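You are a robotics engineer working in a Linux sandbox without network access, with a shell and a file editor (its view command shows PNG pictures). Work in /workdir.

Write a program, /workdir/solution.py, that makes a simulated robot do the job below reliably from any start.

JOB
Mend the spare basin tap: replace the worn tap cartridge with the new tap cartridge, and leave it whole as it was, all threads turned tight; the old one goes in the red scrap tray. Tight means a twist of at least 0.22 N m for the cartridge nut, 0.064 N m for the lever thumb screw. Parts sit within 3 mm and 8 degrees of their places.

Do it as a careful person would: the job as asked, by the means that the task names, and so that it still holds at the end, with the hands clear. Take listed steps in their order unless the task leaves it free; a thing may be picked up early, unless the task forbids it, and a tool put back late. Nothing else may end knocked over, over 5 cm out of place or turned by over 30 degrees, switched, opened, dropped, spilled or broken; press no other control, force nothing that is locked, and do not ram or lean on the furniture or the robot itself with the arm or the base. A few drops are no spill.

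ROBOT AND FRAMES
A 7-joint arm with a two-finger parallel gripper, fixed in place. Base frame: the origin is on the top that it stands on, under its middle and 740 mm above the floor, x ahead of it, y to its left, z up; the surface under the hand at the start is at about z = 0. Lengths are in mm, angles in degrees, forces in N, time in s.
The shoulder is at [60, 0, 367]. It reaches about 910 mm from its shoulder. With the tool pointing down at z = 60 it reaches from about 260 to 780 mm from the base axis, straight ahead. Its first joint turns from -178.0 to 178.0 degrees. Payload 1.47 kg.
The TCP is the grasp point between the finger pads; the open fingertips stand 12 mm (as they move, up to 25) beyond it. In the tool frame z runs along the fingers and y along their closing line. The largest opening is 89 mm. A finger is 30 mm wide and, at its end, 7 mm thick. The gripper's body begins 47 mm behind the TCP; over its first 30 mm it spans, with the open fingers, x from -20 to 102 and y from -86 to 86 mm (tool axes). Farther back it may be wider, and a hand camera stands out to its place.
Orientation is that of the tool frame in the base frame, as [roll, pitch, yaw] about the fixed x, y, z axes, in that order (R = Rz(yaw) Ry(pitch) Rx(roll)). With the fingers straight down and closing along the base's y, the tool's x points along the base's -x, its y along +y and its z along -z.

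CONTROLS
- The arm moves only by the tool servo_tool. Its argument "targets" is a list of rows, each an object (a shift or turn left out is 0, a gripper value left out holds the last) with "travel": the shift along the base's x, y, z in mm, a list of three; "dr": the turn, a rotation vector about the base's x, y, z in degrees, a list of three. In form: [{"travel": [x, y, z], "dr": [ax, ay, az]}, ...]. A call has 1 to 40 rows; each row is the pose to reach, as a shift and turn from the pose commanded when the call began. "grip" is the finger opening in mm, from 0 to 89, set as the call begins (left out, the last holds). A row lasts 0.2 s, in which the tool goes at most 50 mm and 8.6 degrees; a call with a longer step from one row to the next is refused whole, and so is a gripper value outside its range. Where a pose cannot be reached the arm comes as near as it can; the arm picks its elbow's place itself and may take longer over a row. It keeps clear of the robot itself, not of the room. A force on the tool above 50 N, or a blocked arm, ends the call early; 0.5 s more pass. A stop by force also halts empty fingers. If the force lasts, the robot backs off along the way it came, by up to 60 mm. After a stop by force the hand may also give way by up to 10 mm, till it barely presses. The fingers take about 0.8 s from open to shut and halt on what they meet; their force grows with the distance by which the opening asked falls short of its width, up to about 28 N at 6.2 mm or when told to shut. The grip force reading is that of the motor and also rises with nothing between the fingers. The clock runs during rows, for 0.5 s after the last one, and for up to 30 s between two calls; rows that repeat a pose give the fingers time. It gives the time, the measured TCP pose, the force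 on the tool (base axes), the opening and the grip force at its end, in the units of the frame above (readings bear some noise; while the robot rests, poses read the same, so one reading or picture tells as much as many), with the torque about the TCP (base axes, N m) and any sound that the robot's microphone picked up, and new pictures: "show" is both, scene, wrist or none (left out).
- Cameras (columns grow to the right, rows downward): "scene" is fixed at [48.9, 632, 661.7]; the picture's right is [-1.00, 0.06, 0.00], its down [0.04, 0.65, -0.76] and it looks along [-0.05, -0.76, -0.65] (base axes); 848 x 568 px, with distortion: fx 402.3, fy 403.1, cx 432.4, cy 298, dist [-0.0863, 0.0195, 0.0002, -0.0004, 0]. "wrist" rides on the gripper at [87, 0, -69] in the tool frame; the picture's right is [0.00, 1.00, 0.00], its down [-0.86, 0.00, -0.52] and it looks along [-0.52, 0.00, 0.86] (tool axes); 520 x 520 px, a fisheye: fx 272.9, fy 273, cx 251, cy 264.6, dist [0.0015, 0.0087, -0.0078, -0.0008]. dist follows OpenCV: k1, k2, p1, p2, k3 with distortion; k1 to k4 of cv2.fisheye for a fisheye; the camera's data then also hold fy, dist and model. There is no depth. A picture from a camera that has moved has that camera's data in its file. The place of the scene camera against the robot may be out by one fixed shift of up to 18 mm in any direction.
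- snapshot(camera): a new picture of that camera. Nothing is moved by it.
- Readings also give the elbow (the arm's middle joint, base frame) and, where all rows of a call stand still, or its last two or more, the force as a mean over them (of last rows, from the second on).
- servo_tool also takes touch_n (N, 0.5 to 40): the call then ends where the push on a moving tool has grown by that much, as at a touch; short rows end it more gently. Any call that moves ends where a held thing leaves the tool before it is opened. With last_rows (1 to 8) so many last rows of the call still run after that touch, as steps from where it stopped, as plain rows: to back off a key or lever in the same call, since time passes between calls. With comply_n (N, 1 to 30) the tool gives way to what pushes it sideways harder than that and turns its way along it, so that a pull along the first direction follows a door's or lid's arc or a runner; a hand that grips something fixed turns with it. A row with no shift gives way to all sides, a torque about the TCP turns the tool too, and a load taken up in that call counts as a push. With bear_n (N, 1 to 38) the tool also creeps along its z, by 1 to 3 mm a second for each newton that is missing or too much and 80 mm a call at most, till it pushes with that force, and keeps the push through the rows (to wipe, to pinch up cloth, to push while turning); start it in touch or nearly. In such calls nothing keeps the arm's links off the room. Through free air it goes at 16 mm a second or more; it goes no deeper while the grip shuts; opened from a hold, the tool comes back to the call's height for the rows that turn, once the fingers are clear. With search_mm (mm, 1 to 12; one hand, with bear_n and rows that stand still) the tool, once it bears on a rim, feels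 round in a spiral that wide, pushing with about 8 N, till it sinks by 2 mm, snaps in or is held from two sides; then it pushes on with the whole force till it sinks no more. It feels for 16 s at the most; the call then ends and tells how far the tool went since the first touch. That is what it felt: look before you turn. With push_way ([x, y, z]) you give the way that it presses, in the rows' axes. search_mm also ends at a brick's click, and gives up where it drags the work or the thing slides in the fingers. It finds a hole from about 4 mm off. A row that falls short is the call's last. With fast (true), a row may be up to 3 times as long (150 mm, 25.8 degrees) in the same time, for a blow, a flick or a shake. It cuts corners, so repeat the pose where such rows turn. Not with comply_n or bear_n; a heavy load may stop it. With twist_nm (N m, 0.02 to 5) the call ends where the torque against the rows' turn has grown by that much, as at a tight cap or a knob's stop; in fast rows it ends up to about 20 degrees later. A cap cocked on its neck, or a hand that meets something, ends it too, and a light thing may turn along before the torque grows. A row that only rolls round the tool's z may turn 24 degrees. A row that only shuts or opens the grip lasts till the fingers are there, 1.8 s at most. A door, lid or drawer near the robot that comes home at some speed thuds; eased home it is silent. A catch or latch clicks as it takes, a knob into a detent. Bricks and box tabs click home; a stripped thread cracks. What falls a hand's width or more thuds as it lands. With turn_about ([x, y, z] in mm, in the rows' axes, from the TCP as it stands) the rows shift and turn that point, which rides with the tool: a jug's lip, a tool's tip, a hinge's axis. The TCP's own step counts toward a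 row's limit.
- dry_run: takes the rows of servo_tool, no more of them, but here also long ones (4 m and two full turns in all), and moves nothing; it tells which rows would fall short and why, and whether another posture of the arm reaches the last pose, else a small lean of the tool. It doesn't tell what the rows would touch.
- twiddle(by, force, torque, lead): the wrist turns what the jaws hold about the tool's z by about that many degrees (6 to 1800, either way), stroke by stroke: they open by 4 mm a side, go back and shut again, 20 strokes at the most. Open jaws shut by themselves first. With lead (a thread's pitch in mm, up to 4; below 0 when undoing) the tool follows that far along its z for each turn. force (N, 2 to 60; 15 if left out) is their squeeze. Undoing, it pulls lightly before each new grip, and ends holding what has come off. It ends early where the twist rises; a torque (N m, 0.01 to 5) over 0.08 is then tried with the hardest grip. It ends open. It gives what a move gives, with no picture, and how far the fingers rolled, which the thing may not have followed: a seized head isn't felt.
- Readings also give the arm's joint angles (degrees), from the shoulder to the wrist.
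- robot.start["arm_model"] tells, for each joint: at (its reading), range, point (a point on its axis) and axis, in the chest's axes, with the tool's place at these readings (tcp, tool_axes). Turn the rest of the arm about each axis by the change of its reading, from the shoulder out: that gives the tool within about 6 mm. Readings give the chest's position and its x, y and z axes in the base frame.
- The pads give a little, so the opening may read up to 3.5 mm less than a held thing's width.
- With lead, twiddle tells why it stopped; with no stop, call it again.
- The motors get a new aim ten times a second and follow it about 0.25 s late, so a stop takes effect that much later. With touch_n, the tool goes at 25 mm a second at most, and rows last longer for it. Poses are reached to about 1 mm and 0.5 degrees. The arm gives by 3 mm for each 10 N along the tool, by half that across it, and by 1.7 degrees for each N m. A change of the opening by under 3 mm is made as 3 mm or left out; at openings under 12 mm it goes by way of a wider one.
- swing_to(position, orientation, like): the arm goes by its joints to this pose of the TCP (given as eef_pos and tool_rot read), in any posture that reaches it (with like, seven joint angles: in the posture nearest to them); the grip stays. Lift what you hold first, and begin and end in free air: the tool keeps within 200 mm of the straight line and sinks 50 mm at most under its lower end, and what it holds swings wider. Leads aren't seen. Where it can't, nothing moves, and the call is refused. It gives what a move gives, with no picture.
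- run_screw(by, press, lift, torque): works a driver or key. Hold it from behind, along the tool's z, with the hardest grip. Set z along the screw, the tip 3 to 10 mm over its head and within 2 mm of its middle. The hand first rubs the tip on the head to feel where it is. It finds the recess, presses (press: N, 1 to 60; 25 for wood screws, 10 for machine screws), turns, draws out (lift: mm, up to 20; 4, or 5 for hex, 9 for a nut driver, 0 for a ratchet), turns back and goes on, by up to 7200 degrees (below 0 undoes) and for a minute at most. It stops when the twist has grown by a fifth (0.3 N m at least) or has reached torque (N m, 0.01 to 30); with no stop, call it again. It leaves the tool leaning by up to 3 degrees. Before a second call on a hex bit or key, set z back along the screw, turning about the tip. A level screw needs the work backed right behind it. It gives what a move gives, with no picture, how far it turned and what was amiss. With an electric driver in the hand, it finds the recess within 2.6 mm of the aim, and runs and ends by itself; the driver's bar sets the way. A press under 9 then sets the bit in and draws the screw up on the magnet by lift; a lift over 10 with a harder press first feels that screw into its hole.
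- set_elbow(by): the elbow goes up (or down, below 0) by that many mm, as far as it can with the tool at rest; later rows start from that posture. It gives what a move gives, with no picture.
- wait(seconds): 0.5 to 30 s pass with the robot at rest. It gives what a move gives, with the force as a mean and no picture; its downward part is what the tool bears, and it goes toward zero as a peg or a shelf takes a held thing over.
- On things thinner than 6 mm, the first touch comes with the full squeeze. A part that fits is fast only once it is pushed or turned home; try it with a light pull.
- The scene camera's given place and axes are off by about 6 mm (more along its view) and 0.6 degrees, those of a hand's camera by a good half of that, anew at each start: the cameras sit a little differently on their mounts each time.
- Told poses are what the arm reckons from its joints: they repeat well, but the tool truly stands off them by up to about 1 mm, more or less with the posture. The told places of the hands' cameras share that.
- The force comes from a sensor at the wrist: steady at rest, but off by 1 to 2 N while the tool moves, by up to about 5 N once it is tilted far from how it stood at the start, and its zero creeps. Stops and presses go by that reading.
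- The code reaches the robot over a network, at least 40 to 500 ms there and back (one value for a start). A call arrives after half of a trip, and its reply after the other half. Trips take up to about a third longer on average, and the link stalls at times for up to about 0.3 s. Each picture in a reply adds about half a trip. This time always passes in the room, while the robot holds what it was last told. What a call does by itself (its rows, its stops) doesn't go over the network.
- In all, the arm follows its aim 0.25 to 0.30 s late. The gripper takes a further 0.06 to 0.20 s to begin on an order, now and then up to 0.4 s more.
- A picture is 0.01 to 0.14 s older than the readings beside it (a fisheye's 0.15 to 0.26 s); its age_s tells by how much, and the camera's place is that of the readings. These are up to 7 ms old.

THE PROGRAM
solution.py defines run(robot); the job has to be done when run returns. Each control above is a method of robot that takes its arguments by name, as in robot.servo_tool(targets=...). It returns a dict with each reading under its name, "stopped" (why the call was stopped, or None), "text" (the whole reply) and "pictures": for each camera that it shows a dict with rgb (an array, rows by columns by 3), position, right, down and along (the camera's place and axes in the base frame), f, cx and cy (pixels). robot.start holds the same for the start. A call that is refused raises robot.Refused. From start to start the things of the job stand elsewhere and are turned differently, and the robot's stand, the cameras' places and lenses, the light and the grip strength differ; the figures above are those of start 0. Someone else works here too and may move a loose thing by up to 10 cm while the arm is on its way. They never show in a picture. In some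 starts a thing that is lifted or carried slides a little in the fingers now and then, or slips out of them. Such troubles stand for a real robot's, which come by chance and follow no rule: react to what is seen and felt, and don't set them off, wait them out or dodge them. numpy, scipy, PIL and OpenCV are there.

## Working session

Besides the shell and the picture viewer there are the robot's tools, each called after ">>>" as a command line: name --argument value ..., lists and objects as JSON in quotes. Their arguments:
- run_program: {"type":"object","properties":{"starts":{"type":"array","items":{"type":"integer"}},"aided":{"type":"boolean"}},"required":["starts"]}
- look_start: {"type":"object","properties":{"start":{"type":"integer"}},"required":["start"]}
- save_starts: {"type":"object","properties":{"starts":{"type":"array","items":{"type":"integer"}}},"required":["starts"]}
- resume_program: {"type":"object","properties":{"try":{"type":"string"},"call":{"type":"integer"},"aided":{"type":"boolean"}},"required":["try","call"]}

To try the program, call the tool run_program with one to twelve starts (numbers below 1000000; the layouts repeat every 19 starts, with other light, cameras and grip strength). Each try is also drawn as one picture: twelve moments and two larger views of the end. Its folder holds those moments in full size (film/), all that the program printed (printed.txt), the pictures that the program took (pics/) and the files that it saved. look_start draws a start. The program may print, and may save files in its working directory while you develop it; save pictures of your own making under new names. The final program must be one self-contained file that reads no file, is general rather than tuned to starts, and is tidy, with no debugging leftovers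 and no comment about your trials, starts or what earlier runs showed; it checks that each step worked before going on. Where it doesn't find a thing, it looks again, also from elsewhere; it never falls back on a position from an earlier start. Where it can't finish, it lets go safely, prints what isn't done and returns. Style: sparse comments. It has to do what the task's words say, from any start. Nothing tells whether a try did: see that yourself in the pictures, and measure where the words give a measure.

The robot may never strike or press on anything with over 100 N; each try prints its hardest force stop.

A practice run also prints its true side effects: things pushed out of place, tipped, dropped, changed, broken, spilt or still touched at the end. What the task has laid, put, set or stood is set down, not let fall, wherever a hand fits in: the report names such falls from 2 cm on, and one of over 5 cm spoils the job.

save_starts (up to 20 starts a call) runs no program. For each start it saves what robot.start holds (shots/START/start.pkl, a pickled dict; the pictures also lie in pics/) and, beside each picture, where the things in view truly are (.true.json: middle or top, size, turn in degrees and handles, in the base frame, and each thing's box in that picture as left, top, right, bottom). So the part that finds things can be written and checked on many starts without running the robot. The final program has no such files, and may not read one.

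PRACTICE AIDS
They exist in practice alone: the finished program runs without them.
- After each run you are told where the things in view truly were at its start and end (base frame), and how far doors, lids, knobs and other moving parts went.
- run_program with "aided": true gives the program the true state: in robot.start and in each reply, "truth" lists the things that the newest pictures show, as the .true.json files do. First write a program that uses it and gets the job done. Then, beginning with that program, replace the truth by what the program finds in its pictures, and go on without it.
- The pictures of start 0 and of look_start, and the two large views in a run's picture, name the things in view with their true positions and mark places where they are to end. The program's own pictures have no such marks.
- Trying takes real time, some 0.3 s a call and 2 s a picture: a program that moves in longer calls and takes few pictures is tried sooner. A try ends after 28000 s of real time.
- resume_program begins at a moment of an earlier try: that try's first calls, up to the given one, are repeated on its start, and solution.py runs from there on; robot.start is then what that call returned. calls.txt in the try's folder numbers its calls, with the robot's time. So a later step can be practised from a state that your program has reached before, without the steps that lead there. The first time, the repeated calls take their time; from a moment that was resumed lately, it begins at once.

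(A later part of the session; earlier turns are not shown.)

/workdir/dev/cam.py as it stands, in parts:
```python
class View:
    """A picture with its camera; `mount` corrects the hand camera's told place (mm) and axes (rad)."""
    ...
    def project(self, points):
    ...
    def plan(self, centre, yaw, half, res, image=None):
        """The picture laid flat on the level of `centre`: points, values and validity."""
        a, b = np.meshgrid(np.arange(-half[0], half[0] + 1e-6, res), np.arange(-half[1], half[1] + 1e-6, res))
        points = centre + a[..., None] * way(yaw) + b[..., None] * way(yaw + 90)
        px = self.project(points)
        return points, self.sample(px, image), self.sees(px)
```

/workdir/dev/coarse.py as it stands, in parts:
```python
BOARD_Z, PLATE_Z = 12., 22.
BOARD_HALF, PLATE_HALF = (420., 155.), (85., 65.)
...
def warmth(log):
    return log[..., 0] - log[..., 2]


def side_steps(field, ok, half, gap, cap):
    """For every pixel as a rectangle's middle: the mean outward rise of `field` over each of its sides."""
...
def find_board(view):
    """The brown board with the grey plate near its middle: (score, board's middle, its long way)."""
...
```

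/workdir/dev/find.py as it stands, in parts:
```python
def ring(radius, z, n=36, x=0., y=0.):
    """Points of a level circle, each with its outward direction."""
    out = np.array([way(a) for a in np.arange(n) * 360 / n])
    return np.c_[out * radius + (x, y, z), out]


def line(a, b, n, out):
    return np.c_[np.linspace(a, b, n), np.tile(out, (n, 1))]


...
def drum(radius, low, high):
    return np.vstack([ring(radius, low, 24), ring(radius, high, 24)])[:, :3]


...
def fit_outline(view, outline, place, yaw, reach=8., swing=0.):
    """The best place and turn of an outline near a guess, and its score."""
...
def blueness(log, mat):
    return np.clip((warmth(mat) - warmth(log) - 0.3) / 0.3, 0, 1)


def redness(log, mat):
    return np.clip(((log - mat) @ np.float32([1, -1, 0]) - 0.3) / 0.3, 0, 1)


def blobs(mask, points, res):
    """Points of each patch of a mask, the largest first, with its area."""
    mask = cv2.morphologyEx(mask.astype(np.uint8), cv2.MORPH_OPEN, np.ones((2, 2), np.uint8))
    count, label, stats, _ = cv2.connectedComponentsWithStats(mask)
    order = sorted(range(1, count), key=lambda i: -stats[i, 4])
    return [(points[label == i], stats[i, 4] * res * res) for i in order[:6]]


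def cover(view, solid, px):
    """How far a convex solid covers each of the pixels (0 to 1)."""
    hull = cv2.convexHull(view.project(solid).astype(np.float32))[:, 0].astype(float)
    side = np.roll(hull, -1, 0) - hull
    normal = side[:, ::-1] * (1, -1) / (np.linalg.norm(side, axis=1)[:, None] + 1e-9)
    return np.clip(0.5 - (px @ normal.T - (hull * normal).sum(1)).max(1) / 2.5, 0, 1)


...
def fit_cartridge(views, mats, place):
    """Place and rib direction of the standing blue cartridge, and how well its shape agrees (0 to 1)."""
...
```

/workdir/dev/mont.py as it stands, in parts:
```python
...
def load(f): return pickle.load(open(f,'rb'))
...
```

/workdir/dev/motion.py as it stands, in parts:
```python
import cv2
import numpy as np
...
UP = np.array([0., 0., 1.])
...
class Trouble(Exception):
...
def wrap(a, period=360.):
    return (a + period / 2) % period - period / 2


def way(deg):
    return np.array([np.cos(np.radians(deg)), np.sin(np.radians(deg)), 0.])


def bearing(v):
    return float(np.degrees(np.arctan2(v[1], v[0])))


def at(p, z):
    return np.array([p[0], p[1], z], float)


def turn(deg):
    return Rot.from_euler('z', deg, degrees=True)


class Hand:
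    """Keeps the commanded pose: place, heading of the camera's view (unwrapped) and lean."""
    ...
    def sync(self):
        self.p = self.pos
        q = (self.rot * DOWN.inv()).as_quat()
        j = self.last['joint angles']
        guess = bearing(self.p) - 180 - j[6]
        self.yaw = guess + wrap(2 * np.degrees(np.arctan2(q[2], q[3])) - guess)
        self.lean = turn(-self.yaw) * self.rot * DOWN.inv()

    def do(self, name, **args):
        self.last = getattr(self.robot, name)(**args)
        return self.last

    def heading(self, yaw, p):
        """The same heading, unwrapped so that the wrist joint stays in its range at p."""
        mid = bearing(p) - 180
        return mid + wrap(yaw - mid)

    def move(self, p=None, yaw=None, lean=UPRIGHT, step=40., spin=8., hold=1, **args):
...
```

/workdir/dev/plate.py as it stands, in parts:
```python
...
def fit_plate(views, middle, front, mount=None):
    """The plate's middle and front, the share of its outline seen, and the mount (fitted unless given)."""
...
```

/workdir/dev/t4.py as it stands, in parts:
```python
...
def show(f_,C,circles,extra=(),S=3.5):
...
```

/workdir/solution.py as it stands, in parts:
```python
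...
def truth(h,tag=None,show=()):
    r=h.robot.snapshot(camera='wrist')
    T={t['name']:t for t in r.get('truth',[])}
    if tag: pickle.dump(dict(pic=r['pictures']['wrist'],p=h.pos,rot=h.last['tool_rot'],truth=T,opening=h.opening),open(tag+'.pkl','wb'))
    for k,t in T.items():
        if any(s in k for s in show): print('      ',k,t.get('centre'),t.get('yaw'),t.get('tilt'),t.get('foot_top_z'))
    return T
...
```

```bash
cd /workdir; cat > dev/job.py <<'EOF'


# width: between the pads; seat: height of the foot when fitted; hold: TCP over the foot; pitch: of its thread
Part = namedtuple('Part', 'name width seat height hold pitch outline')
SCREW = Part('thumb screw', 22, 162, 20, 33, 1.0, ring(10.7, 20))
LEVER = Part('lever', 42, 147, 21, 27, 0, np.vstack(
    [ring(21, 21), ring(3.5, 21, 10), ring(2.6, 21, 8, y=15), ring(2.6, 21, 8, y=-15),
     line((26, 8, 18.5), (80, 8, 28.5), 10, (0, 1, 0)), line((26, -8, 18.5), (80, -8, 28.5), 10, (0, 1, 0)),
     line((84, -6, 29), (84, 6, 29), 4, (1, 0, 0))]))
DOME = Part('dome', 48, 107, 39, 33, 0, np.vstack([ring(21, 39), ring(9, 39, 24)]))
NUT = Part('cartridge nut', 41, 112, 25, 29, 1.5, np.vstack([ring(20.5, 25), ring(9, 25, 24)]))
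WORN = Part('worn cartridge', 10, 95, 65, 69, 0, None)
NEW = Part('new cartridge', 10, 95, 65, 69, 0, None)

CARRY = 220.
FINGERTIP = 25.2
AXIS_BEHIND_MIDDLE = 25.


class Job:
    def __init__(self, robot):
        self.robot, self.hand = robot, Hand(robot)
        self.mount = np.zeros(6)
        self.offset, self.dz = np.zeros(3), 0.
        self.parked, self.errors = {}, []
        self.tray = self.cartridge = None

    # Looking

    def look(self, camera='wrist'):
        pic = self.robot.snapshot(camera=camera)['pictures'][camera]
        return View(pic, self.mount if camera == 'wrist' else np.zeros(6))

    def mat(self, view):
        _, log, ok = view.plan(self.board, self.board_front - 90, (400, 140), 8)
        return np.median(log[ok], 0)

    def travel(self, place, yaw=None, z=CARRY, **args):
        hand = self.hand
        if hand.p[2] < z - 1:
            hand.move(at(hand.p, z), hold=0)
        yaw = hand.heading(self.facing if yaw is None else yaw, place)
        if not hand.move(at(place, z), yaw, step=48, **args):
            raise Trouble('stopped on the way: ' + hand.stopped)

    def locate_board(self):
        hand = self.hand
        score, middle, yaw = max((find_board(View(p)) for p in self.robot.start['pictures'].values()),
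                                 key=lambda found: found[0])
        for sector in (0, 45, 90, 0, -45, -90):
            if score > 0.45:
                front = yaw + 90 if way(yaw + 90) @ middle > 0 else yaw - 90
                self.travel(middle, front + 270, z=380)
                view = self.look()
                score, self.board, yaw = find_board(view)
                if score > 0.45:
                    self.board[2] = BOARD_Z
                    self.board_front = front + wrap(yaw + 90 - front, 180)
                    return view
            self.travel(520 * way(sector), sector - 180, z=420)
            score, middle, yaw = find_board(self.look())
        raise Trouble('the board with the tap is not in sight')

    def locate_tap(self):
        """Looks at the tap from all sides, which also gives the camera's true mount."""
        hand = self.hand
        views = [self.locate_board()]
        middle, front = find_plate(views[0], self.board, self.board_front)
        for side, z in ((0, 240), (270, 240), (180, 330), (90, 240), (180, CARRY)):
            hand.move(at(middle - AXIS_BEHIND_MIDDLE * way(front), z), hand.heading(front + side, middle))
            views.append(self.look())
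        self.plate, front, share, self.mount = fit_plate(views, middle, front)
        if share < 0.3:
            raise Trouble("the tap's plate is not clearly seen")

        def likeness(front):
            axis = at(self.plate - AXIS_BEHIND_MIDDLE * way(front), 0)
            return np.mean([fit_outline(v, part.outline, at(axis, part.seat), front, 4)[2]
                            for v in views for part in (SCREW, LEVER)])

        self.front = max((front, front + 180), key=likeness)
        self.facing = self.front + 180
        self.axis = self.plate - AXIS_BEHIND_MIDDLE * way(self.front)
        for view in views:
            self.note_loose_things(view)

    def note_loose_things(self, view):
        mat = self.mat(view)
        points, log, ok = view.plan(at(self.board, 30), self.board_front - 90, (440, 175), 2)
        ok &= np.linalg.norm(points - at(self.axis, 30), axis=-1) > 50
        shadow = view.project(drum(27, 20, 182) + self.axis)
        ok &= cover(view, drum(27, 20, 182) + self.axis, view.project(points).reshape(-1, 2)).reshape(ok.shape) < .5
        for patch, area in blobs((redness(log, mat) > 0.5) & ok, points, 2)[:1]:
            if area > 7500:
                (x, y), size, angle = cv2.minAreaRect(patch[:, :2].astype(np.float32))
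                self.tray = (np.array([x, y, 0.]), angle if size[0] > size[1] else angle + 90)
        for patch, area in blobs((blueness(log, mat) > 0.5) & ok, points, 2)[:1]:
            if area > 250:
                self.cartridge = at(patch.mean(0), BOARD_Z)

    def over_tap(self, yaw=None, **args):
        """Goes over the tap and sees where it stands now."""
        for attempt in range(4):
            self.travel(self.axis, yaw, z=CARRY + 40 * max(attempt - 1, 0), **args)
            view = self.look()
            plate, front, share, _ = fit_plate([view], self.plate, self.front, self.mount)
            if share < 0.4:
                plate, front = find_plate(view, self.board, self.front)
                plate, front, share, _ = fit_plate([view], plate, front, self.mount)
            if share < 0.4:
                continue
            axis = plate - AXIS_BEHIND_MIDDLE * way(front) + self.offset
            moved = np.linalg.norm(axis - self.axis)
            self.plate, self.front, self.facing, self.axis = plate, front, front + 180, axis
            if moved < 5:
                return view
        raise Trouble('the tap is not where it can be seen')

    # Feeling

    def grip(self, opening):
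        self.hand.move(grip=opening, hold=0)

    def clasp(self, part):
        self.grip(0)
        return abs(self.hand.opening - part.width) < 3.5

    def release(self, part):
        self.grip(part.width + 18)

    def touch(self, z, force=2.5, step=3.):
        """Goes straight down toward z and tells whether it met something."""
        return not self.hand.move(at(self.hand.p, z), step=step, touch_n=force, hold=0)

    def feel_top(self, part, force=2.5):
        """How far the top of a part on the tap lies over its place."""
        hand, z = self.hand, part.seat + part.height + FINGERTIP + self.dz
        if part.width == 10:
            z -= 27
        hand.move(at(self.axis, max(z + 12, hand.p[2])), hold=0)
        hand.move(at(self.axis, z + 12), hand.heading(self.facing, self.axis), grip=14 if part is SCREW else 20, hold=3)
        met = self.touch(z - 5, force, 2)
        over = hand.pos[2] - z
        hand.move(at(self.axis, z + 12), hold=0)
        return over if met else -np.inf

    def centre_on_tap(self):
        """Finds the tap's height and axis by feel, at the thumb screw."""
        hand = self.hand
        self.over_tap(grip=14)
        over = self.feel_top(SCREW)
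        if abs(over) > 3.5:
            raise Trouble('the thumb screw is not where it was seen')
        self.dz = over
        axis, z = self.axis.copy(), SCREW.seat + SCREW.hold + self.dz
        hand.move(grip=40, hold=3)
        for yaw in (self.facing - 90, self.facing):
            for _ in range(3):
                hand.move(at(axis, z), hand.heading(yaw, axis), step=8, spin=20, fast=True)
                if not self.clasp(SCREW):
                    raise Trouble('the thumb screw is not between the fingers')
                shift = (hand.pos - axis) @ way(yaw + 90)
                axis += shift * way(yaw + 90)
                self.release(SCREW)
                if abs(shift) < 0.8:
                    break
        self.offset, self.axis = axis - self.axis, axis

    # The board

    def footprint(self, part, place, yaw):
        """Discs (x, y, radius) that a part and the open fingers cover; yaw is the hand's."""
        reach = part.width / 2 + 12
        discs = [(place, max(part.width / 2, 13))] + [(place + s * reach * way(yaw + 90), 17) for s in (1, -1)]
        if part is LEVER:
            discs += [(place - r * way(yaw), 12) for r in (35, 55, 75)]
        return np.array([(p[0], p[1], r) for p, r in discs])

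    def obstacles(self, but=None):
        discs = [self.footprint(part, *where) for part, where in self.parked.values() if part is not but]
        if self.cartridge is not None and but is not NEW:
            discs.append([(*self.cartridge[:2], 32)])
        if self.tray is not None and but is not NEW:
            middle, yaw = self.tray
            discs.append([(*(middle + a * way(yaw) + b * way(yaw + 90))[:2], 28) for a in (-35, 0, 35) for b in (-25, 25)])
        return np.vstack(discs + [[(0, 0, 0)]])

    def room(self, part, place, yaw, obstacles):
        """The least gap that the fingers and the hand keep from other things."""
        own = self.footprint(part, place, yaw)
        gaps = np.linalg.norm(own[:, None, :2] - obstacles[:, :2], axis=-1) - own[:, 2:] - obstacles[:, 2]
        tap = turn(-yaw).apply([at(self.axis + r * way(self.front) - place, 0) for r in (0, 50, 105)])
        body = np.hypot(np.maximum(np.abs(tap[:, 0] + 33) - 77, 0), np.maximum(np.abs(tap[:, 1]) - 86, 0)) - (26, 15, 15)
        corners = place + turn(yaw).apply([(x, y, 0) for x in (-110, 30) for y in (-86, 86)])
        back = ((corners - self.board) @ way(self.board_front)).min() + BOARD_HALF[1] + 30
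        return min(gaps.min(), body.min(), back)

    def free_place(self, part):
        yaw, obstacles = self.facing, self.obstacles(part)
        best = (-np.inf, None)
        for a in np.arange(-380, 381, 10):
            for b in np.arange(-120, 60 if part is LEVER else 121, 10):
                place = self.board + a * way(self.board_front - 90) + b * way(self.board_front)
                distance, reach = np.linalg.norm(place - self.axis), np.linalg.norm(place)
                if distance > 125 and 340 < reach < 745:
                    room = self.room(part, place, yaw, obstacles)
                    value = 8 * min(room, 15) + 2 * min(room, 25) - 0.3 * distance - 0.5 * max(reach - 700, 0)
                    if room > 4 and value > best[0]:
                        best = (value, place)
        if best[1] is None:
            raise Trouble('no free place on the board for the ' + part.name)
        return best[1]

    def sight(self, part, place, yaw, reach=8.):
        """A standing part's place and the hand's yaw for it, or None; the hand is over it."""
        found, front, score = fit_outline(self.look(), part.outline, place, yaw + 180, reach, 8 * (part is LEVER))
        return (found, front - 180) if score > 0.4 else None

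    def put_down(self, part, floor):
        """Lowers the held part till it stands, and lets go."""
        hand, z = self.hand, floor + part.hold + self.dz
        if not hand.move(at(hand.p, z + 25), hold=0) or not self.touch(z - 6, 2, 2.5):
            raise Trouble('the %s was not set down' % part.name)
        place = at(hand.pos, floor)
        self.release(part)
        hand.move(at(hand.p, z + 55), step=20)
        return place

    def park(self, part):
        place = self.free_place(part)
        self.travel(place)
        place = self.put_down(part, BOARD_Z)
        self.parked[part.name] = (part, (place, self.hand.yaw))
        seen = self.sight(part, place, self.hand.yaw)
        if seen:
            self.errors.append(turn(-self.hand.yaw).apply(seen[0] - place))

    def true_place(self, seen, yaw):
        return seen - turn(yaw).apply(np.median(self.errors or [np.zeros(3)], 0))

    def take(self, part, place, yaw):
        hand, z = self.hand, BOARD_Z + part.hold + self.dz
        hand.move(at(place, hand.p[2]), hand.heading(yaw, place), hold=0)
        hand.move(at(place, z + 35), hold=0)
        if self.touch(z, 4, 5) or not self.clasp(part):
            self.release(part)
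            return False
        hand.move(at(place, z + 20), step=10, hold=0)
        return True

    def fetch(self, part):
        place, yaw = self.parked[part.name][1]
        self.travel(place, yaw, grip=part.width + 18, hold=0)
        self.hand.move(at(place, BOARD_Z + part.hold + self.dz + 55))
        seen = self.sight(part, place, yaw)
        if not seen or not self.take(part, self.true_place(seen[0], yaw), seen[1]):
            raise Trouble('the %s was not picked up' % part.name)
        del self.parked[part.name]

    def fetch_cartridge(self):
        """Takes the new cartridge by its stem; gives the hand's yaw against the rib."""
        hand = self.hand

        def comfort(yaw):
            return (min(self.room(NEW, place, yaw, np.zeros((1, 3))), 25) - 0.05 * abs(wrap(yaw - self.facing))
                    - max(abs(wrap(yaw + 180 - bearing(place))) - 140, 0))

        self.note_loose_things(self.look())
        place = self.cartridge
        first = max(np.arange(0, 360, 15), key=lambda y: min(comfort(y), comfort(y + 90)))
        views = []
        for yaw in (first, first + 90):
            if not views:
                self.travel(place, yaw, grip=30, hold=0)
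            hand.move(at(place, 140), hand.heading(yaw, place))
            views.append(self.look())
        place, rib, match = fit_cartridge(views, [self.mat(v) for v in views], place)
        if match < 0.75:
            raise Trouble('the new cartridge is not clearly seen')
        yaw = max(rib + np.arange(4) * 90, key=comfort)
        hand.move(at(place, 130), hand.heading(yaw, place))
        view = self.look()
        place = fit_cartridge([view], [self.mat(view)], place)[0]
        if not self.take(NEW, self.true_place(place, yaw), yaw):
            raise Trouble('the new cartridge was not picked up')
        self.cartridge = None
        return yaw - rib

    def scrap(self):
        self.travel(self.tray[0])
        self.note_loose_things(self.look())
        self.travel(self.tray[0], hold=0)
        self.put_down(WORN, BOARD_Z + 4)

    # The tap

    def hold_on_tap(self, part):
        self.note_loose_things(self.over_tap(grip=part.width + 18))
        z = part.seat + part.hold + self.dz
        self.hand.move(at(self.axis, z + 30), hand_yaw(self), hold=0)
        if self.touch(z, 4, 5):
            raise Trouble('the hand met something at the ' + part.name)

    def pull_off(self, part):
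        self.hold_on_tap(part)
        if not self.clasp(part):
            raise Trouble('the %s is not between the fingers' % part.name)
        if not self.hand.move(self.hand.p + 14 * UP, step=2, touch_n=14, hold=0):
            raise Trouble('the %s does not come off' % part.name)
        self.hand.move(at(self.hand.p, 200), step=8, hold=0)

    def unscrew(self, part):
        hand = self.hand
        self.hold_on_tap(part)
        z, middle = hand.p[2], bearing(self.axis) - 180
        for _ in range(9):
            hand.move(at(self.axis, z), middle - 140, spin=24, fast=True, hold=0)
            if not self.clasp(part):
                break
            z += part.pitch * 280 / 360
            hand.move(at(self.axis, z), middle + 140, spin=24, fast=True, hold=0)
            if hand.move(at(self.axis, z + 7), step=2, touch_n=3, hold=0) and abs(hand.opening - part.width) < 3.5:
                hand.move(at(self.axis, 205), step=8, hold=0)
                return
            hand.move(at(self.axis, z), grip=part.width + 14, hold=0)
            z = min(z, part.seat + part.hold + self.dz + 4 * part.pitch)
        raise Trouble('the %s does not come off its thread' % part.name)

    def lower_on(self, part, yaw, rest):
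        """Lowers the held part over the tap till it rests no more than `rest` over its seat."""
        hand = self.hand
        self.over_tap(self.facing + yaw)
        yaw, z = hand.heading(self.facing + yaw, self.axis), part.seat + part.hold + self.dz
        clear = {NEW.name: 119, SCREW.name: 168}.get(part.name, 160) + part.hold + self.dz + 6
        hand.move(at(self.axis, clear), yaw)
        self.touch(z - 4, 3, 3)
        return hand.pos[2] - z < rest

    def screw_on(self, part, torque):
        hand = self.hand
        for _ in range(8):
            hand.do('twiddle', by=720, force=20, lead=part.pitch, torque=torque)
            hand.sync()
            if hand.stopped:
                break
        self.explore_torque(part, torque)

    def explore_torque(self, part, torque):
        hand = self.hand
        hand.move(at(self.axis, hand.p[2]))
        self.clasp(part)
        m0 = hand.last['moment'][2]
        for i in range(8):
            hand.move(yaw=hand.yaw - 1.0)
            if abs(hand.last['moment'][2] - m0) > torque * 1.15:
                break
        self.release(part)

    def mend(self):
        hand = self.hand
        self.locate_tap()
        self.centre_on_tap()
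        self.unscrew(SCREW); self.park(SCREW)
        self.pull_off(LEVER); self.park(LEVER)
        self.pull_off(DOME); self.park(DOME)
        self.unscrew(NUT); self.park(NUT)
        self.pull_off(WORN); self.scrap()
        self.travel(self.tray[0])
        yaw = self.fetch_cartridge()
        if not self.lower_on(NEW, yaw - 180, 2): raise Trouble('new')
        self.release(NEW); print('TOP', self.feel_top(NEW, 8))
        self.fetch(NUT)
        if not self.lower_on(NUT, 0, 9): raise Trouble('nut')
        self.screw_on(NUT, 0.3); print('TOP', self.feel_top(NUT))
        self.fetch(DOME)
        if not self.lower_on(DOME, 0, 3): raise Trouble('dome')
        self.release(DOME); print('TOP', self.feel_top(DOME, 6))
        self.fetch(LEVER)
        if not self.lower_on(LEVER, 0, 9): raise Trouble('lever')
        for i in range(8):
            hand.move(hand.p - 1.5 * UP)
        hand.move(hand.pos)
        self.release(LEVER); print('TOP', self.feel_top(LEVER, 6))
        self.fetch(SCREW)
        if not self.lower_on(SCREW, 0, 5): raise Trouble('screw')
        self.screw_on(SCREW, 0.09); print('TOP', self.feel_top(SCREW))
        self.over_tap(grip=60)


def hand_yaw(job):
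    return job.hand.heading(job.facing, job.axis)


def run(robot):
    job = Job(robot)
    try:
        job.mend()
    except Trouble as trouble:
        print('Not done:', trouble)
EOF
cat >> dev/coarse.py <<'EOF'


def find_plate(view, board, front):
    """The plate's rough middle and front anywhere on the board."""
    res, best = 3., (-9., None, None)
    for yaw in front + np.arange(-40, 41, 4):
        points, log, ok = view.plan(at(board, PLATE_Z), yaw - 90, (330, 270), res)
        score = side_steps(warmth(log), ok, np.divide(PLATE_HALF, res), 2, 0.2).mean(0)
        if score.max() > best[0]:
            best = (score.max(), at(points.reshape(-1, 3)[score.argmax()], 0), yaw)
    return best[1:]
EOF
sed -i 's/^import cv2/from collections import namedtuple\n\nimport cv2/' dev/motion.py
sed -i '/shadow = view.project/d' dev/job.py
cat > dev/dbg.py <<'EOF'


import pickle, sys, traceback
np.set_printoptions(precision=2, suppress=True)
_n = [0]
def _short(r):
    return [l for l in r['text'].split('\n') if not l.startswith(('chest','elbow','joint','t:','eef','tool_rot','wrist_f','moment','opening','grasp_f','stopped','mean force','stops so far'))]
def _who():
    f = sys._getframe(2); names = []
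    while f and len(names) < 3:
        if f.f_code.co_name not in ('move', 'do', '_do', 'run', 'mend', '_run', 'wrapped', '<module>') and f.f_code.co_filename == _who.__code__.co_filename: names.append(f.f_code.co_name)
        f = f.f_back
    return '<'.join(names)
def _do(self, name, **args):
    r = self.last = getattr(self.robot, name)(**args); _n[0] += 1
    extra = {k: v for k, v in args.items() if k != 'targets'}
    print(f"#{_n[0]} {_who()} {name if name != 'servo_tool' else ''}{extra or ''} t{r['t']} p{r['eef_pos']} r{r['tool_rot']} F{r['wrist_force']} M{r['moment']} op{r['opening']}/{r['grasp_force']} j7 {r['joint angles'][6]} {(r['stopped'] or '').replace('the force on the tool changed by as much as was asked','touch').split('; the commanded')[0][:110]} {_short(r) or ''}")
    return r
Hand.do = _do
def _look(self, camera='wrist'):
    r = self.robot.snapshot(camera=camera); _n[0] += 1
    T = {t['name']: t for t in r.get('truth', [])}
    print(f'#{_n[0]} look {_who()}', '; '.join(f"{k.replace('tap ','').replace('cartridge','c').replace('lever thumb ','')} {[int(c) for c in t['centre']]} y{t['yaw']:.0f} t{t['tilt']}" for k, t in T.items() if 'centre' in t and not any(w in k for w in ('board', 'leaflet', 'shirt'))))
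    pickle.dump(dict(pic=r['pictures'][camera], p=self.hand.pos, rot=self.hand.last['tool_rot'], truth=T, opening=self.hand.opening, mount=self.mount, who=_who(),
                     state={k: getattr(self, k, None) for k in ('board', 'board_front', 'axis', 'front', 'dz')}), open(f'v{_n[0]:03d}.pkl', 'wb'))
    return View(r['pictures'][camera], self.mount if camera == 'wrist' else np.zeros(6))
Job.look = _look
def _trace(name, show=lambda r: r):
    fn = globals()[name]
    def wrapped(*a, **k):
        r = fn(*a, **k); print('   =', name, show(r)); return r
    globals()[name] = wrapped
def _trace_m(name, show):
    fn = getattr(Job, name)
    def wrapped(self, *a, **k):
        r = fn(self, *a, **k); print('   ==', name, show(self, r)); return r
    setattr(Job, name, wrapped)
_trace('find_board'); _trace('find_plate'); _trace('fit_plate', lambda r: r[:3]); _trace('fit_cartridge')
_trace_m('locate_tap', lambda s, r: (s.axis, s.front, s.mount[:3], np.degrees(s.mount[3:]), s.tray, s.cartridge))
_trace_m('centre_on_tap', lambda s, r: (s.axis, s.offset, s.dz))
_trace_m('sight', lambda s, r: (r, s.errors))
_trace_m('over_tap', lambda s, r: (s.axis, s.front))
_trace_m('feel_top', lambda s, r: r)
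EOF
cat > dev/build.sh <<'EOF'
#!/bin/bash
cd /workdir
cat dev/motion.py dev/cam.py dev/coarse.py dev/plate.py dev/find.py dev/job.py "$@" > solution.py
python3 -m pyflakes solution.py 2>/dev/null || python3 -c "import ast;ast.parse(open('solution.py').read())"
EOF
chmod +x dev/build.sh; dev/build.sh
cat > dev/t6.py <<'EOF'
exec(open('solution.py').read())
import pickle,json,time
np.set_printoptions(precision=0,suppress=True)
class R: pass
for s in range(19):
    d=pickle.load(open(f'shots/{s}/start.pkl','rb')); r=R(); r.start=d
    T={t['name']:t for c in ('scene','wrist') for t in json.load(open(f'shots/{s}/pics/000_{c}.true.json'))['things']}
    t=T['tap dome']; j=Job(r); j.axis=at(t['centre'],0); j.front=j.board_front=t['yaw']-90; j.facing=j.front+180; j.board=at(j.axis+15*way(j.front),12)
    v=View(d['pictures']['wrist']); pl=find_plate(v,j.board,j.front)
    j.note_loose_things(View(d['pictures']['scene'])); j.note_loose_things(v)
    loc=lambda p:np.array([(p-j.axis)@way(j.front-90),(p-j.axis)@way(j.front)])
    out=[];t0=time.time()
    for part in (SCREW,LEVER,DOME,NUT):
        p=j.free_place(part); out.append(f'{loc(p)} r{np.linalg.norm(p):.0f} g{j.room(part,p,j.facing,j.obstacles(part)):.0f}'); j.parked[part.name]=(part,(p,j.facing))
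    print(s,'plate',loc(pl[0]),pl[1],'tray',loc(j.tray[0]),'cart',loc(j.cartridge),j.cartridge[:2]-T['new tap cartridge']['centre'][:2],*out,round(time.time()-t0,1))
EOF
python3 dev/t6.py
```

```text
0 plate [ 6. 24.] 45.0 tray [-279.   68.] cart [-136.   36.] [ 3. -4.] [-140.  -45.] r511 g28 [140. -95.] r698 g28 [-130.  125.] r655 g29 [-140. -105.] r467 g26 0.2
1 plate [-3. 27.] 45.0 tray [-270.   42.] cart [-130.  -39.] [1. 6.] [140. -15.] r694 g28 [-130.   65.] r601 g23 [140. -85.] r649 g28 [140.  45.] r736 g27 0.3
2 plate [-3. 21.] 45.0 tray [-315.  -40.] cart [-195.  -36.] [-1. -2.] [140.  -5.] r665 g28 [-140.   35.] r550 g25 [140. -75.] r616 g28 [140.  55.] r709 g27 0.3
3 plate [ 3. 30.] 45.0 tray [-321.  -33.] cart [-189.   44.] [6. 6.] [-140.  -25.] r539 g25 [140. -65.] r700 g28 [-140.  -95.] r480 g28 [-130.  115.] r667 g27 0.2
4 plate [-0. 27.] 45.0 tray [-319.  -30.] cart [-69. -67.] [5. 1.] [140.  -5.] r667 g28 [-140.    5.] r496 g28 [140. -75.] r624 g28 [140.  55.] r707 g27 0.3
5 plate [ 3. 18.] 45.0 tray [-281.   66.] cart [-189.   23.] [-2. -2.] [-140.  -55.] r504 g28 [140. -95.] r698 g28 [-130.   95.] r630 g26 [-140. -105.] r467 g16 0.2
6 plate [-0. 18.] 45.0 tray [-315.  -43.] cart [-204.  -12.] [-1. -4.] [140. -45.] r699 g28 [-140.   55.] r551 g25 [-140.  -85.] r447 g28 [ 140. -105.] r672 g27 0.2
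7 plate [-0. 27.] 45.0 tray [-321.  -34.] cart [-218.  -28.] [0. 0.] [140.  -5.] r667 g28 [-140.   35.] r523 g28 [140. -75.] r624 g28 [140.  55.] r707 g27 0.3
8 plate [-3. 21.] 90.0 tray [-319.  -35.] cart [-244.   79.] [ 1. -1.] [-140.   -5.] r612 g28 [-140.   55.] r660 g26 [-140.  -75.] r559 g28 [-350.   65.] r576 g26 0.2
9 plate [-3. 24.] 45.0 tray [-286.   51.] cart [-145.  -53.] [0. 3.] [-140.   25.] r636 g28 [-220. -105.] r485 g18 [-130.   95.] r699 g29 [-230.  135.] r685 g17 0.2
10 plate [ 0. 21.] 45.0 tray [-320.  -37.] cart [-156.  137.] [-1. -2.] [-140.   -5.] r514 g28 [140. -15.] r700 g28 [-140.  -75.] r457 g28 [-140.   55.] r565 g26 0.3
11 plate [-0. 27.] 45.0 tray [-321.  -32.] cart [-204.  -12.] [3. 3.] [-130.   75.] r655 g28 [-140.  -75.] r526 g20 [ 140. -105.] r718 g28 [-130.  135.] r707 g27 0.2
12 plate [-3. 21.] 90.0 tray [-271.   44.] cart [-168.  -12.] [-1. -1.] [-130.   75.] r683 g28 [-330. -105.] r425 g29 [-140.  -95.] r545 g28 [-180.  135.] r707 g26 0.2
13 plate [ 3. 18.] 45.0 tray [-321.  -38.] cart [-166.   18.] [-2. -5.] [-140.  -65.] r505 g28 [140. -65.] r700 g28 [-130.   95.] r649 g28 [-260.   65.] r573 g29 0.2
14 plate [ 6. 21.] 41.0 tray [-318.  -33.] cart [-116.   35.] [ 3. -3.] [140. -45.] r699 g28 [-140. -105.] r433 g26 [-130.  115.] r605 g25 [ 140. -105.] r672 g27 0.2
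15 plate [ 6. 27.] 45.0 tray [-306.  -32.] cart [-112.   48.] [ 9. -1.] [140.  -5.] r636 g28 [140.  55.] r674 g26 [-140.  -35.] r419 g28 [140. -65.] r602 g26 0.3
16 plate [ 3. 21.] 45.0 tray [-317.  -40.] cart [-202.  144.] [-1. -7.] [-140.    5.] r542 g28 [140. -15.] r694 g28 [-130.   75.] r610 g28 [-140.  -55.] r488 g27 0.3
17 plate [-0. 18.] 45.0 tray [-315.  -44.] cart [-202.   32.] [-3. -7.] [-140.  -35.] r519 g28 [140. -95.] r698 g28 [-130.  105.] r638 g29 [-140.  -95.] r474 g27 0.2
18 plate [-3. 24.] 90.0 tray [-323.  -34.] cart [-142.    4.] [-5. -1.] [-130.   85.] r691 g29 [-200. -105.] r497 g23 [-250.   65.] r613 g29 [-220.  135.] r689 g27 0.2
```

```bash
cd /workdir; ls; ls dev runs; wc -l dev/*.py; cat dev/build.sh
```

```text
dev
pics
runs
shots
solution.py
start0
dev:
a1.py
base.py
build.sh
cam.py
coarse.py
dbg.py
e1.py
e2.py
e3.py
e4.py
e5.py
e6.py
e7.py
find.py
job.py
mont.py
motion.py
plate.py
t1.py
t2.py
t3.py
t4.py
t5.py
t6.py

runs:
002_start4
003_start4
004_start4
005_start4
006_start4
007_start4
008_start4
009_start4
010_start4
   56 dev/a1.py
   41 dev/base.py
   53 dev/cam.py
   56 dev/coarse.py
   43 dev/dbg.py
   12 dev/e1.py
   14 dev/e2.py
   21 dev/e3.py
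   12 dev/e4.py
   25 dev/e5.py
   21 dev/e6.py
   26 dev/e7.py
   99 dev/find.py
  398 dev/job.py
    9 dev/mont.py
   90 dev/motion.py
   41 dev/plate.py
   13 dev/t1.py
   11 dev/t2.py
   29 dev/t3.py
   22 dev/t4.py
   18 dev/t5.py
   15 dev/t6.py
 1125 total
#!/bin/bash
cd /workdir
cat dev/motion.py dev/cam.py dev/coarse.py dev/plate.py dev/find.py dev/job.py "$@" > solution.py
python3 -m pyflakes solution.py 2>/dev/null || python3 -c "import ast;ast.parse(open('solution.py').read())"
```

```bash
cd /workdir/dev; cat motion.py cam.py coarse.py
```

```text
from collections import namedtuple

import cv2
import numpy as np
from scipy.ndimage import gaussian_filter1d
from scipy.optimize import least_squares, minimize
from scipy.spatial.transform import Rotation as Rot

UP = np.array([0., 0., 1.])
DOWN = Rot.from_euler('xyz', [180, 0, 180], degrees=True)
UPRIGHT = Rot.identity()


class Trouble(Exception):
    pass


def wrap(a, period=360.):
    return (a + period / 2) % period - period / 2


def way(deg):
    return np.array([np.cos(np.radians(deg)), np.sin(np.radians(deg)), 0.])


def bearing(v):
    return float(np.degrees(np.arctan2(v[1], v[0])))


def at(p, z):
    return np.array([p[0], p[1], z], float)


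def turn(deg):
    return Rot.from_euler('z', deg, degrees=True)


class Hand:
    """Keeps the commanded pose: place, heading of the camera's view (unwrapped) and lean."""

    def __init__(self, robot):
        self.robot, self.last = robot, robot.start
        self.yaw = 0.
        self.sync()

    pos = property(lambda self: np.array(self.last['eef_pos'], float))
    rot = property(lambda self: Rot.from_euler('xyz', self.last['tool_rot'], degrees=True))
    force = property(lambda self: np.array(self.last.get('mean force', self.last['wrist_force']), float))
    opening = property(lambda self: self.last['opening'])
    stopped = property(lambda self: self.last['stopped'] or '')

    def sync(self):
        self.p = self.pos
        q = (self.rot * DOWN.inv()).as_quat()
        j = self.last['joint angles']
        guess = bearing(self.p) - 180 - j[6]
        self.yaw = guess + wrap(2 * np.degrees(np.arctan2(q[2], q[3])) - guess)
        self.lean = turn(-self.yaw) * self.rot * DOWN.inv()

    def do(self, name, **args):
        self.last = getattr(self.robot, name)(**args)
        return self.last

    def heading(self, yaw, p):
        """The same heading, unwrapped so that the wrist joint stays in its range at p."""
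        mid = bearing(p) - 180
        return mid + wrap(yaw - mid)

    def move(self, p=None, yaw=None, lean=UPRIGHT, step=40., spin=8., hold=1, **args):
        p = self.p.copy() if p is None else np.array(p, float)
        yaw = self.yaw if yaw is None else yaw
        p0, yaw0, lean0 = self.p, self.yaw, self.lean
        tip = (lean * lean0.inv()).as_rotvec()
        angle = abs(yaw - yaw0) + np.degrees(np.linalg.norm(tip))
        n = int(np.ceil(max(np.linalg.norm(p - p0) / step, angle / spin, 1)))
        chunk = min(40 - hold, int(160 * n / max(angle, 1)))
        for first in range(0, n, chunk):
            base = turn(self.yaw) * self.lean
            rows = []
            for i in range(first + 1, min(first + chunk, n) + 1):
                f = i / n
                pose = p0 + f * (p - p0), yaw0 + f * (yaw - yaw0), Rot.from_rotvec(f * tip) * lean0
                dr = (turn(pose[1]) * pose[2] * base.inv()).as_rotvec(degrees=True)
                rows.append({'travel': (pose[0] - self.p).tolist(), 'dr': dr.tolist()})
            self.do('servo_tool', targets=rows + rows[-1:] * (hold if i == n else 0), **args)
            if self.stopped:
                self.sync()
                return False
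            self.p, self.yaw, self.lean = pose
        return True


class View:
    """A picture with its camera; `mount` corrects the hand camera's told place (mm) and axes (rad)."""

    def __init__(self, pic, mount=np.zeros(6)):
        self.pic = pic
        self.rgb = np.asarray(pic['rgb'], np.float32)
        self.log = np.log(cv2.GaussianBlur(self.rgb, (0, 0), 0.6) + 6)
        self.fisheye = pic.get('model') == 'fisheye'
        self.remount(mount)

    def remount(self, mount):
        axes = np.array([self.pic[k] for k in ('right', 'down', 'along')], float).T
        self.origin = np.asarray(self.pic['position'], float) + axes @ mount[:3]
        self.axes = axes @ Rot.from_rotvec(mount[3:]).as_matrix()

    def project(self, points):
        x, y, z = np.moveaxis((points - self.origin) @ self.axes, -1, 0)
        k = self.pic['dist']
        if self.fisheye:
            r = np.hypot(x, y) + 1e-9
            a = np.arctan2(r, z)
            s = a * np.polyval([k[3], k[2], k[1], k[0], 1], np.minimum(a, 1.3) ** 2) / r
        else:
            z = np.maximum(z, 1.)
            r2 = np.minimum((x * x + y * y) / (z * z), 2.)
            s = (1 + k[0] * r2 + k[1] * r2 * r2) / z
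        return np.stack([self.pic['f'] * x * s + self.pic['cx'], self.pic['fy'] * y * s + self.pic['cy']], -1)

    def sees(self, px):
        """Inside the picture and clear of the hand."""
        x, y = px[..., 0], px[..., 1]
        rows, cols = self.rgb.shape[:2]
        ok = (x > 1) & (y > 1) & (x < cols - 2) & (y < rows - 2)
        if self.fisheye:
            x, y = (x - self.pic['cx']) / self.pic['f'], (y - self.pic['cy']) / self.pic['fy']
            ok &= (np.hypot(x, y) < 1.04) & (y < 0.55)
        return ok

    def sample(self, px, image=None):
        flat = px.reshape(-1, 2).astype(np.float32)
        image = self.log if image is None else image
        grid = np.resize(flat, (len(flat) // 1000 + 1, 1000, 2))
        out = cv2.remap(image, grid, None, cv2.INTER_LINEAR, borderMode=cv2.BORDER_REPLICATE)
        return out.reshape(-1, *image.shape[2:])[:len(flat)].reshape(px.shape[:-1] + image.shape[2:])

    def plan(self, centre, yaw, half, res, image=None):
        """The picture laid flat on the level of `centre`: points, values and validity."""
        a, b = np.meshgrid(np.arange(-half[0], half[0] + 1e-6, res), np.arange(-half[1], half[1] + 1e-6, res))
        points = centre + a[..., None] * way(yaw) + b[..., None] * way(yaw + 90)
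        px = self.project(points)
        return points, self.sample(px, image), self.sees(px)


BOARD_Z, PLATE_Z = 12., 22.
BOARD_HALF, PLATE_HALF = (420., 155.), (85., 65.)


def brightness(log):
    return log.mean(-1)


def warmth(log):
    return log[..., 0] - log[..., 2]


def side_steps(field, ok, half, gap, cap):
    """For every pixel as a rectangle's middle: the mean outward rise of `field` over each of its sides."""
    sides = []
    for axis, reach, length in ((1, half[0], half[1]), (0, half[1], half[0])):
        both = np.roll(ok, gap, axis) & np.roll(ok, -gap, axis)
        rise = np.clip((np.roll(field, -gap, axis) - np.roll(field, gap, axis)) / cap, -1, 1) * both
        size = 2 * int(length) + 1
        rise = cv2.blur(rise.astype(np.float32), (1, size) if axis else (size, 1), borderType=cv2.BORDER_CONSTANT)
        for sign in (1, -1):
            shift = np.float32([[1, 0, -sign * reach * axis], [0, 1, -sign * reach * (1 - axis)]])
            sides.append(sign * cv2.warpAffine(rise, shift, rise.shape[::-1]))
    return np.array(sides)


def find_board(view):
    """The brown board with the grey plate near its middle: (score, board's middle, its long way)."""
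    res, span, middle = 6., 1020., np.array([250., 0., BOARD_Z + 4])
    _, log, ok = view.plan(middle, 0, (span, span), res)
    stack = np.dstack([brightness(log), warmth(log), ok]).astype(np.float32)
    c = span / res
    best = (-9., None, None)
    for yaw in np.arange(0, 180, 2.):
        flat = cv2.warpAffine(stack, cv2.getRotationMatrix2D((c, c), yaw, 1), stack.shape[:2])
        seen = flat[..., 2] > 0.99
        rim = side_steps(flat[..., 0], seen, np.divide(BOARD_HALF, res), 2, 0.4)
        plate = side_steps(flat[..., 1], seen, np.divide(PLATE_HALF, res), 2, 0.2).mean(0)
        score = 0.1 * (rim[0] + rim[1]) + 0.15 * (rim[2] + rim[3]) + 0.5 * cv2.dilate(plate, np.ones((5, 5)))
        row, col = np.unravel_index(score.argmax(), score.shape)
        if score[row, col] > best[0]:
            best = (score[row, col], middle + res * ((col - c) * way(yaw) + (row - c) * way(yaw + 90)), yaw)
    return best


def find_plate(view, board, front):
    """The plate's rough middle and front anywhere on the board."""
    res, best = 3., (-9., None, None)
    for yaw in front + np.arange(-40, 41, 4):
        points, log, ok = view.plan(at(board, PLATE_Z), yaw - 90, (330, 270), res)
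        score = side_steps(warmth(log), ok, np.divide(PLATE_HALF, res), 2, 0.2).mean(0)
        if score.max() > best[0]:
            best = (score.max(), at(points.reshape(-1, 3)[score.argmax()], 0), yaw)
    return best[1:]
```

```bash
cd /workdir/dev; cat plate.py find.py
```

```text
def plate_edges(view, middle, front, reach):
    """Edge points of the plate near a guess: their places on the plate, pixels and normals in the picture."""
    along, across = np.linspace(-78, 78, 27), np.linspace(-58, 58, 21)
    local = np.array([(sign * PLATE_HALF[1], a, sign, 0) for sign in (1, -1) for a in along] +
                     [(a, sign * PLATE_HALF[0], 0, sign) for sign in (1, -1) for a in across])
    axes = np.array([way(front), way(front + 90)])
    points, normals = at(middle, 0) + local[:, :2] @ axes, local[:, 2:] @ axes
    points[:, 2] = np.where(((view.origin - points) * normals).sum(1) > 0, BOARD_Z, PLATE_Z)
    steps = np.arange(-reach - 3, reach + 3.01, 0.25)
    px = view.project(points[:, None] + steps[:, None] * normals[:, None])
    profile = np.mean([warmth(view.sample(px + d)) for d in ((0, 0), (1, 0), (-1, 0), (0, 1), (0, -1))], 0)
    rise = gaussian_filter1d(profile, 5, axis=1, order=1, mode='nearest')[:, 12:-12]
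    k = rise.argmax(1) + 12
    rows = np.arange(len(k))
    good = (rise.max(1) > 0.008) & view.sees(px).all(1) & (k > 12) & (k < len(steps) - 13)
    tangent = view.project(points + np.cross(UP, normals)) - view.project(points)
    normal = tangent[:, ::-1] * (1, -1) / np.linalg.norm(tangent, axis=1)[:, None]
    return np.c_[local[:, :2], points[:, 2]][good], px[rows, k][good], normal[good]


def fit_plate(views, middle, front, mount=None):
    """The plate's middle and front, the share of its outline seen, and the mount (fitted unless given)."""
    scale = np.array([2., 2., 2., .004, .004, .004])
    x = np.r_[middle[:2], front, np.zeros(6) if mount is None else []]

    def misfit(x):
        out = [x[3:]]
        for view, (local, px, normal) in zip(views, edges):
            view.remount(x[3:] * scale if mount is None else mount)
            out.append(((view.project(at(x, 0) + turn(x[2]).apply(local)) - px) * normal).sum(1))
        return np.concatenate(out)

    for reach in (14, 8, 4):
        edges = [plate_edges(view, x, x[2], reach) for view in views]
        if sum(len(e[0]) for e in edges) < 20:
            return middle, front, 0., mount
        x = least_squares(misfit, x, loss='cauchy', f_scale=reach / 6).x
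    share = (np.abs(misfit(x)[len(x) - 3:]) < 1.5).sum() / (96 * len(views))
    return at(x, 0), x[2], share, x[3:] * scale if mount is None else mount


def ring(radius, z, n=36, x=0., y=0.):
    """Points of a level circle, each with its outward direction."""
    out = np.array([way(a) for a in np.arange(n) * 360 / n])
    return np.c_[out * radius + (x, y, z), out]


def line(a, b, n, out):
    return np.c_[np.linspace(a, b, n), np.tile(out, (n, 1))]


def box(x, y, z):
    return np.array([(a, b, c) for a in x for b in y for c in z], float)


def drum(radius, low, high):
    return np.vstack([ring(radius, low, 24), ring(radius, high, 24)])[:, :3]


def edge_score(view, outline, places, yaw, gap):
    """How well a part's outline, standing at each of the places, lies on edges of the picture (0 to 1)."""
    points, out = turn(yaw).apply(outline[:, :3]), turn(yaw).apply(outline[:, 3:])
    points = places[:, None] + points
    inner, outer = view.project(points - gap * out), view.project(points + gap * out)
    step = np.linalg.norm(view.sample(outer) - view.sample(inner), axis=-1)
    return (step / (step + 0.35) * view.sees(outer)).mean(1)


def grid(centre, reach, step):
    a = np.arange(-reach, reach + 1e-6, step)
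    return centre + np.array([(x, y, 0) for x in a for y in a])


def fit_outline(view, outline, place, yaw, reach=8., swing=0.):
    """The best place and turn of an outline near a guess, and its score."""
    for step, gap in ((1., 1.2), (0.25, 0.7)):
        places = grid(place, reach, step)
        yaws = yaw + np.arange(-swing, swing + 1e-6, 2 * step)
        scores = np.array([edge_score(view, outline, places, y, gap) for y in yaws])
        i, j = np.unravel_index(scores.argmax(), scores.shape)
        place, yaw, reach, swing = places[j], yaws[i], 1.5, min(swing, 2.)
    return place, yaw, scores.max()


def blueness(log, mat):
    return np.clip((warmth(mat) - warmth(log) - 0.3) / 0.3, 0, 1)


def redness(log, mat):
    return np.clip(((log - mat) @ np.float32([1, -1, 0]) - 0.3) / 0.3, 0, 1)


def blobs(mask, points, res):
    """Points of each patch of a mask, the largest first, with its area."""
    mask = cv2.morphologyEx(mask.astype(np.uint8), cv2.MORPH_OPEN, np.ones((2, 2), np.uint8))
    count, label, stats, _ = cv2.connectedComponentsWithStats(mask)
    order = sorted(range(1, count), key=lambda i: -stats[i, 4])
    return [(points[label == i], stats[i, 4] * res * res) for i in order[:6]]


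def cover(view, solid, px):
    """How far a convex solid covers each of the pixels (0 to 1)."""
    hull = cv2.convexHull(view.project(solid).astype(np.float32))[:, 0].astype(float)
    side = np.roll(hull, -1, 0) - hull
    normal = side[:, ::-1] * (1, -1) / (np.linalg.norm(side, axis=1)[:, None] + 1e-9)
    return np.clip(0.5 - (px @ normal.T - (hull * normal).sum(1)).max(1) / 2.5, 0, 1)


BARREL, RIB, STEM = drum(12.5, 0, 38), box((11, 15.7), (-3, 3), (12, 31)), box((-5, 5), (-5, 5), (38, 65))


def fit_cartridge(views, mats, place):
    """Place and rib direction of the standing blue cartridge, and how well its shape agrees (0 to 1)."""
    data = []
    for view, mat in zip(views, mats):
        x, y, w, h = cv2.boundingRect(view.project(drum(26, 0, 45) + place).astype(np.float32))
        px = np.mgrid[x:x + w, y:y + h].reshape(2, -1).T.astype(float)
        px = px[view.sees(px)]
        data.append((view, px, blueness(view.sample(px), mat)))

    def misfit(x):
        out = []
        for view, px, blue in data:
            barrel, rib, stem = (cover(view, turn(x[2]).apply(s) + at(x, place[2]), px) for s in (BARREL, RIB, STEM))
            out.append(np.maximum(barrel, rib) * (1 - stem) - blue)
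        return np.concatenate(out)

    def cost(x):
        return (misfit(x) ** 2).sum()

    def refine(x):
        return minimize(cost, x, method='Nelder-Mead', options=dict(
            xatol=0.1, fatol=0.1, initial_simplex=x + np.vstack([np.zeros(3), np.diag([2., 2., 10.])]))).x

    x = refine(np.r_[place[:2], 0.])
    x = refine(min((np.r_[x[:2], a] for a in range(0, 360, 10)), key=cost))
    x = min((refine(x + (0, 0, a)) for a in (0, 90, 180, 270)), key=cost)
    return at(x, place[2]), x[2], 1 - cost(x) / (sum((blue ** 2).sum() for _, _, blue in data) + 1)
```

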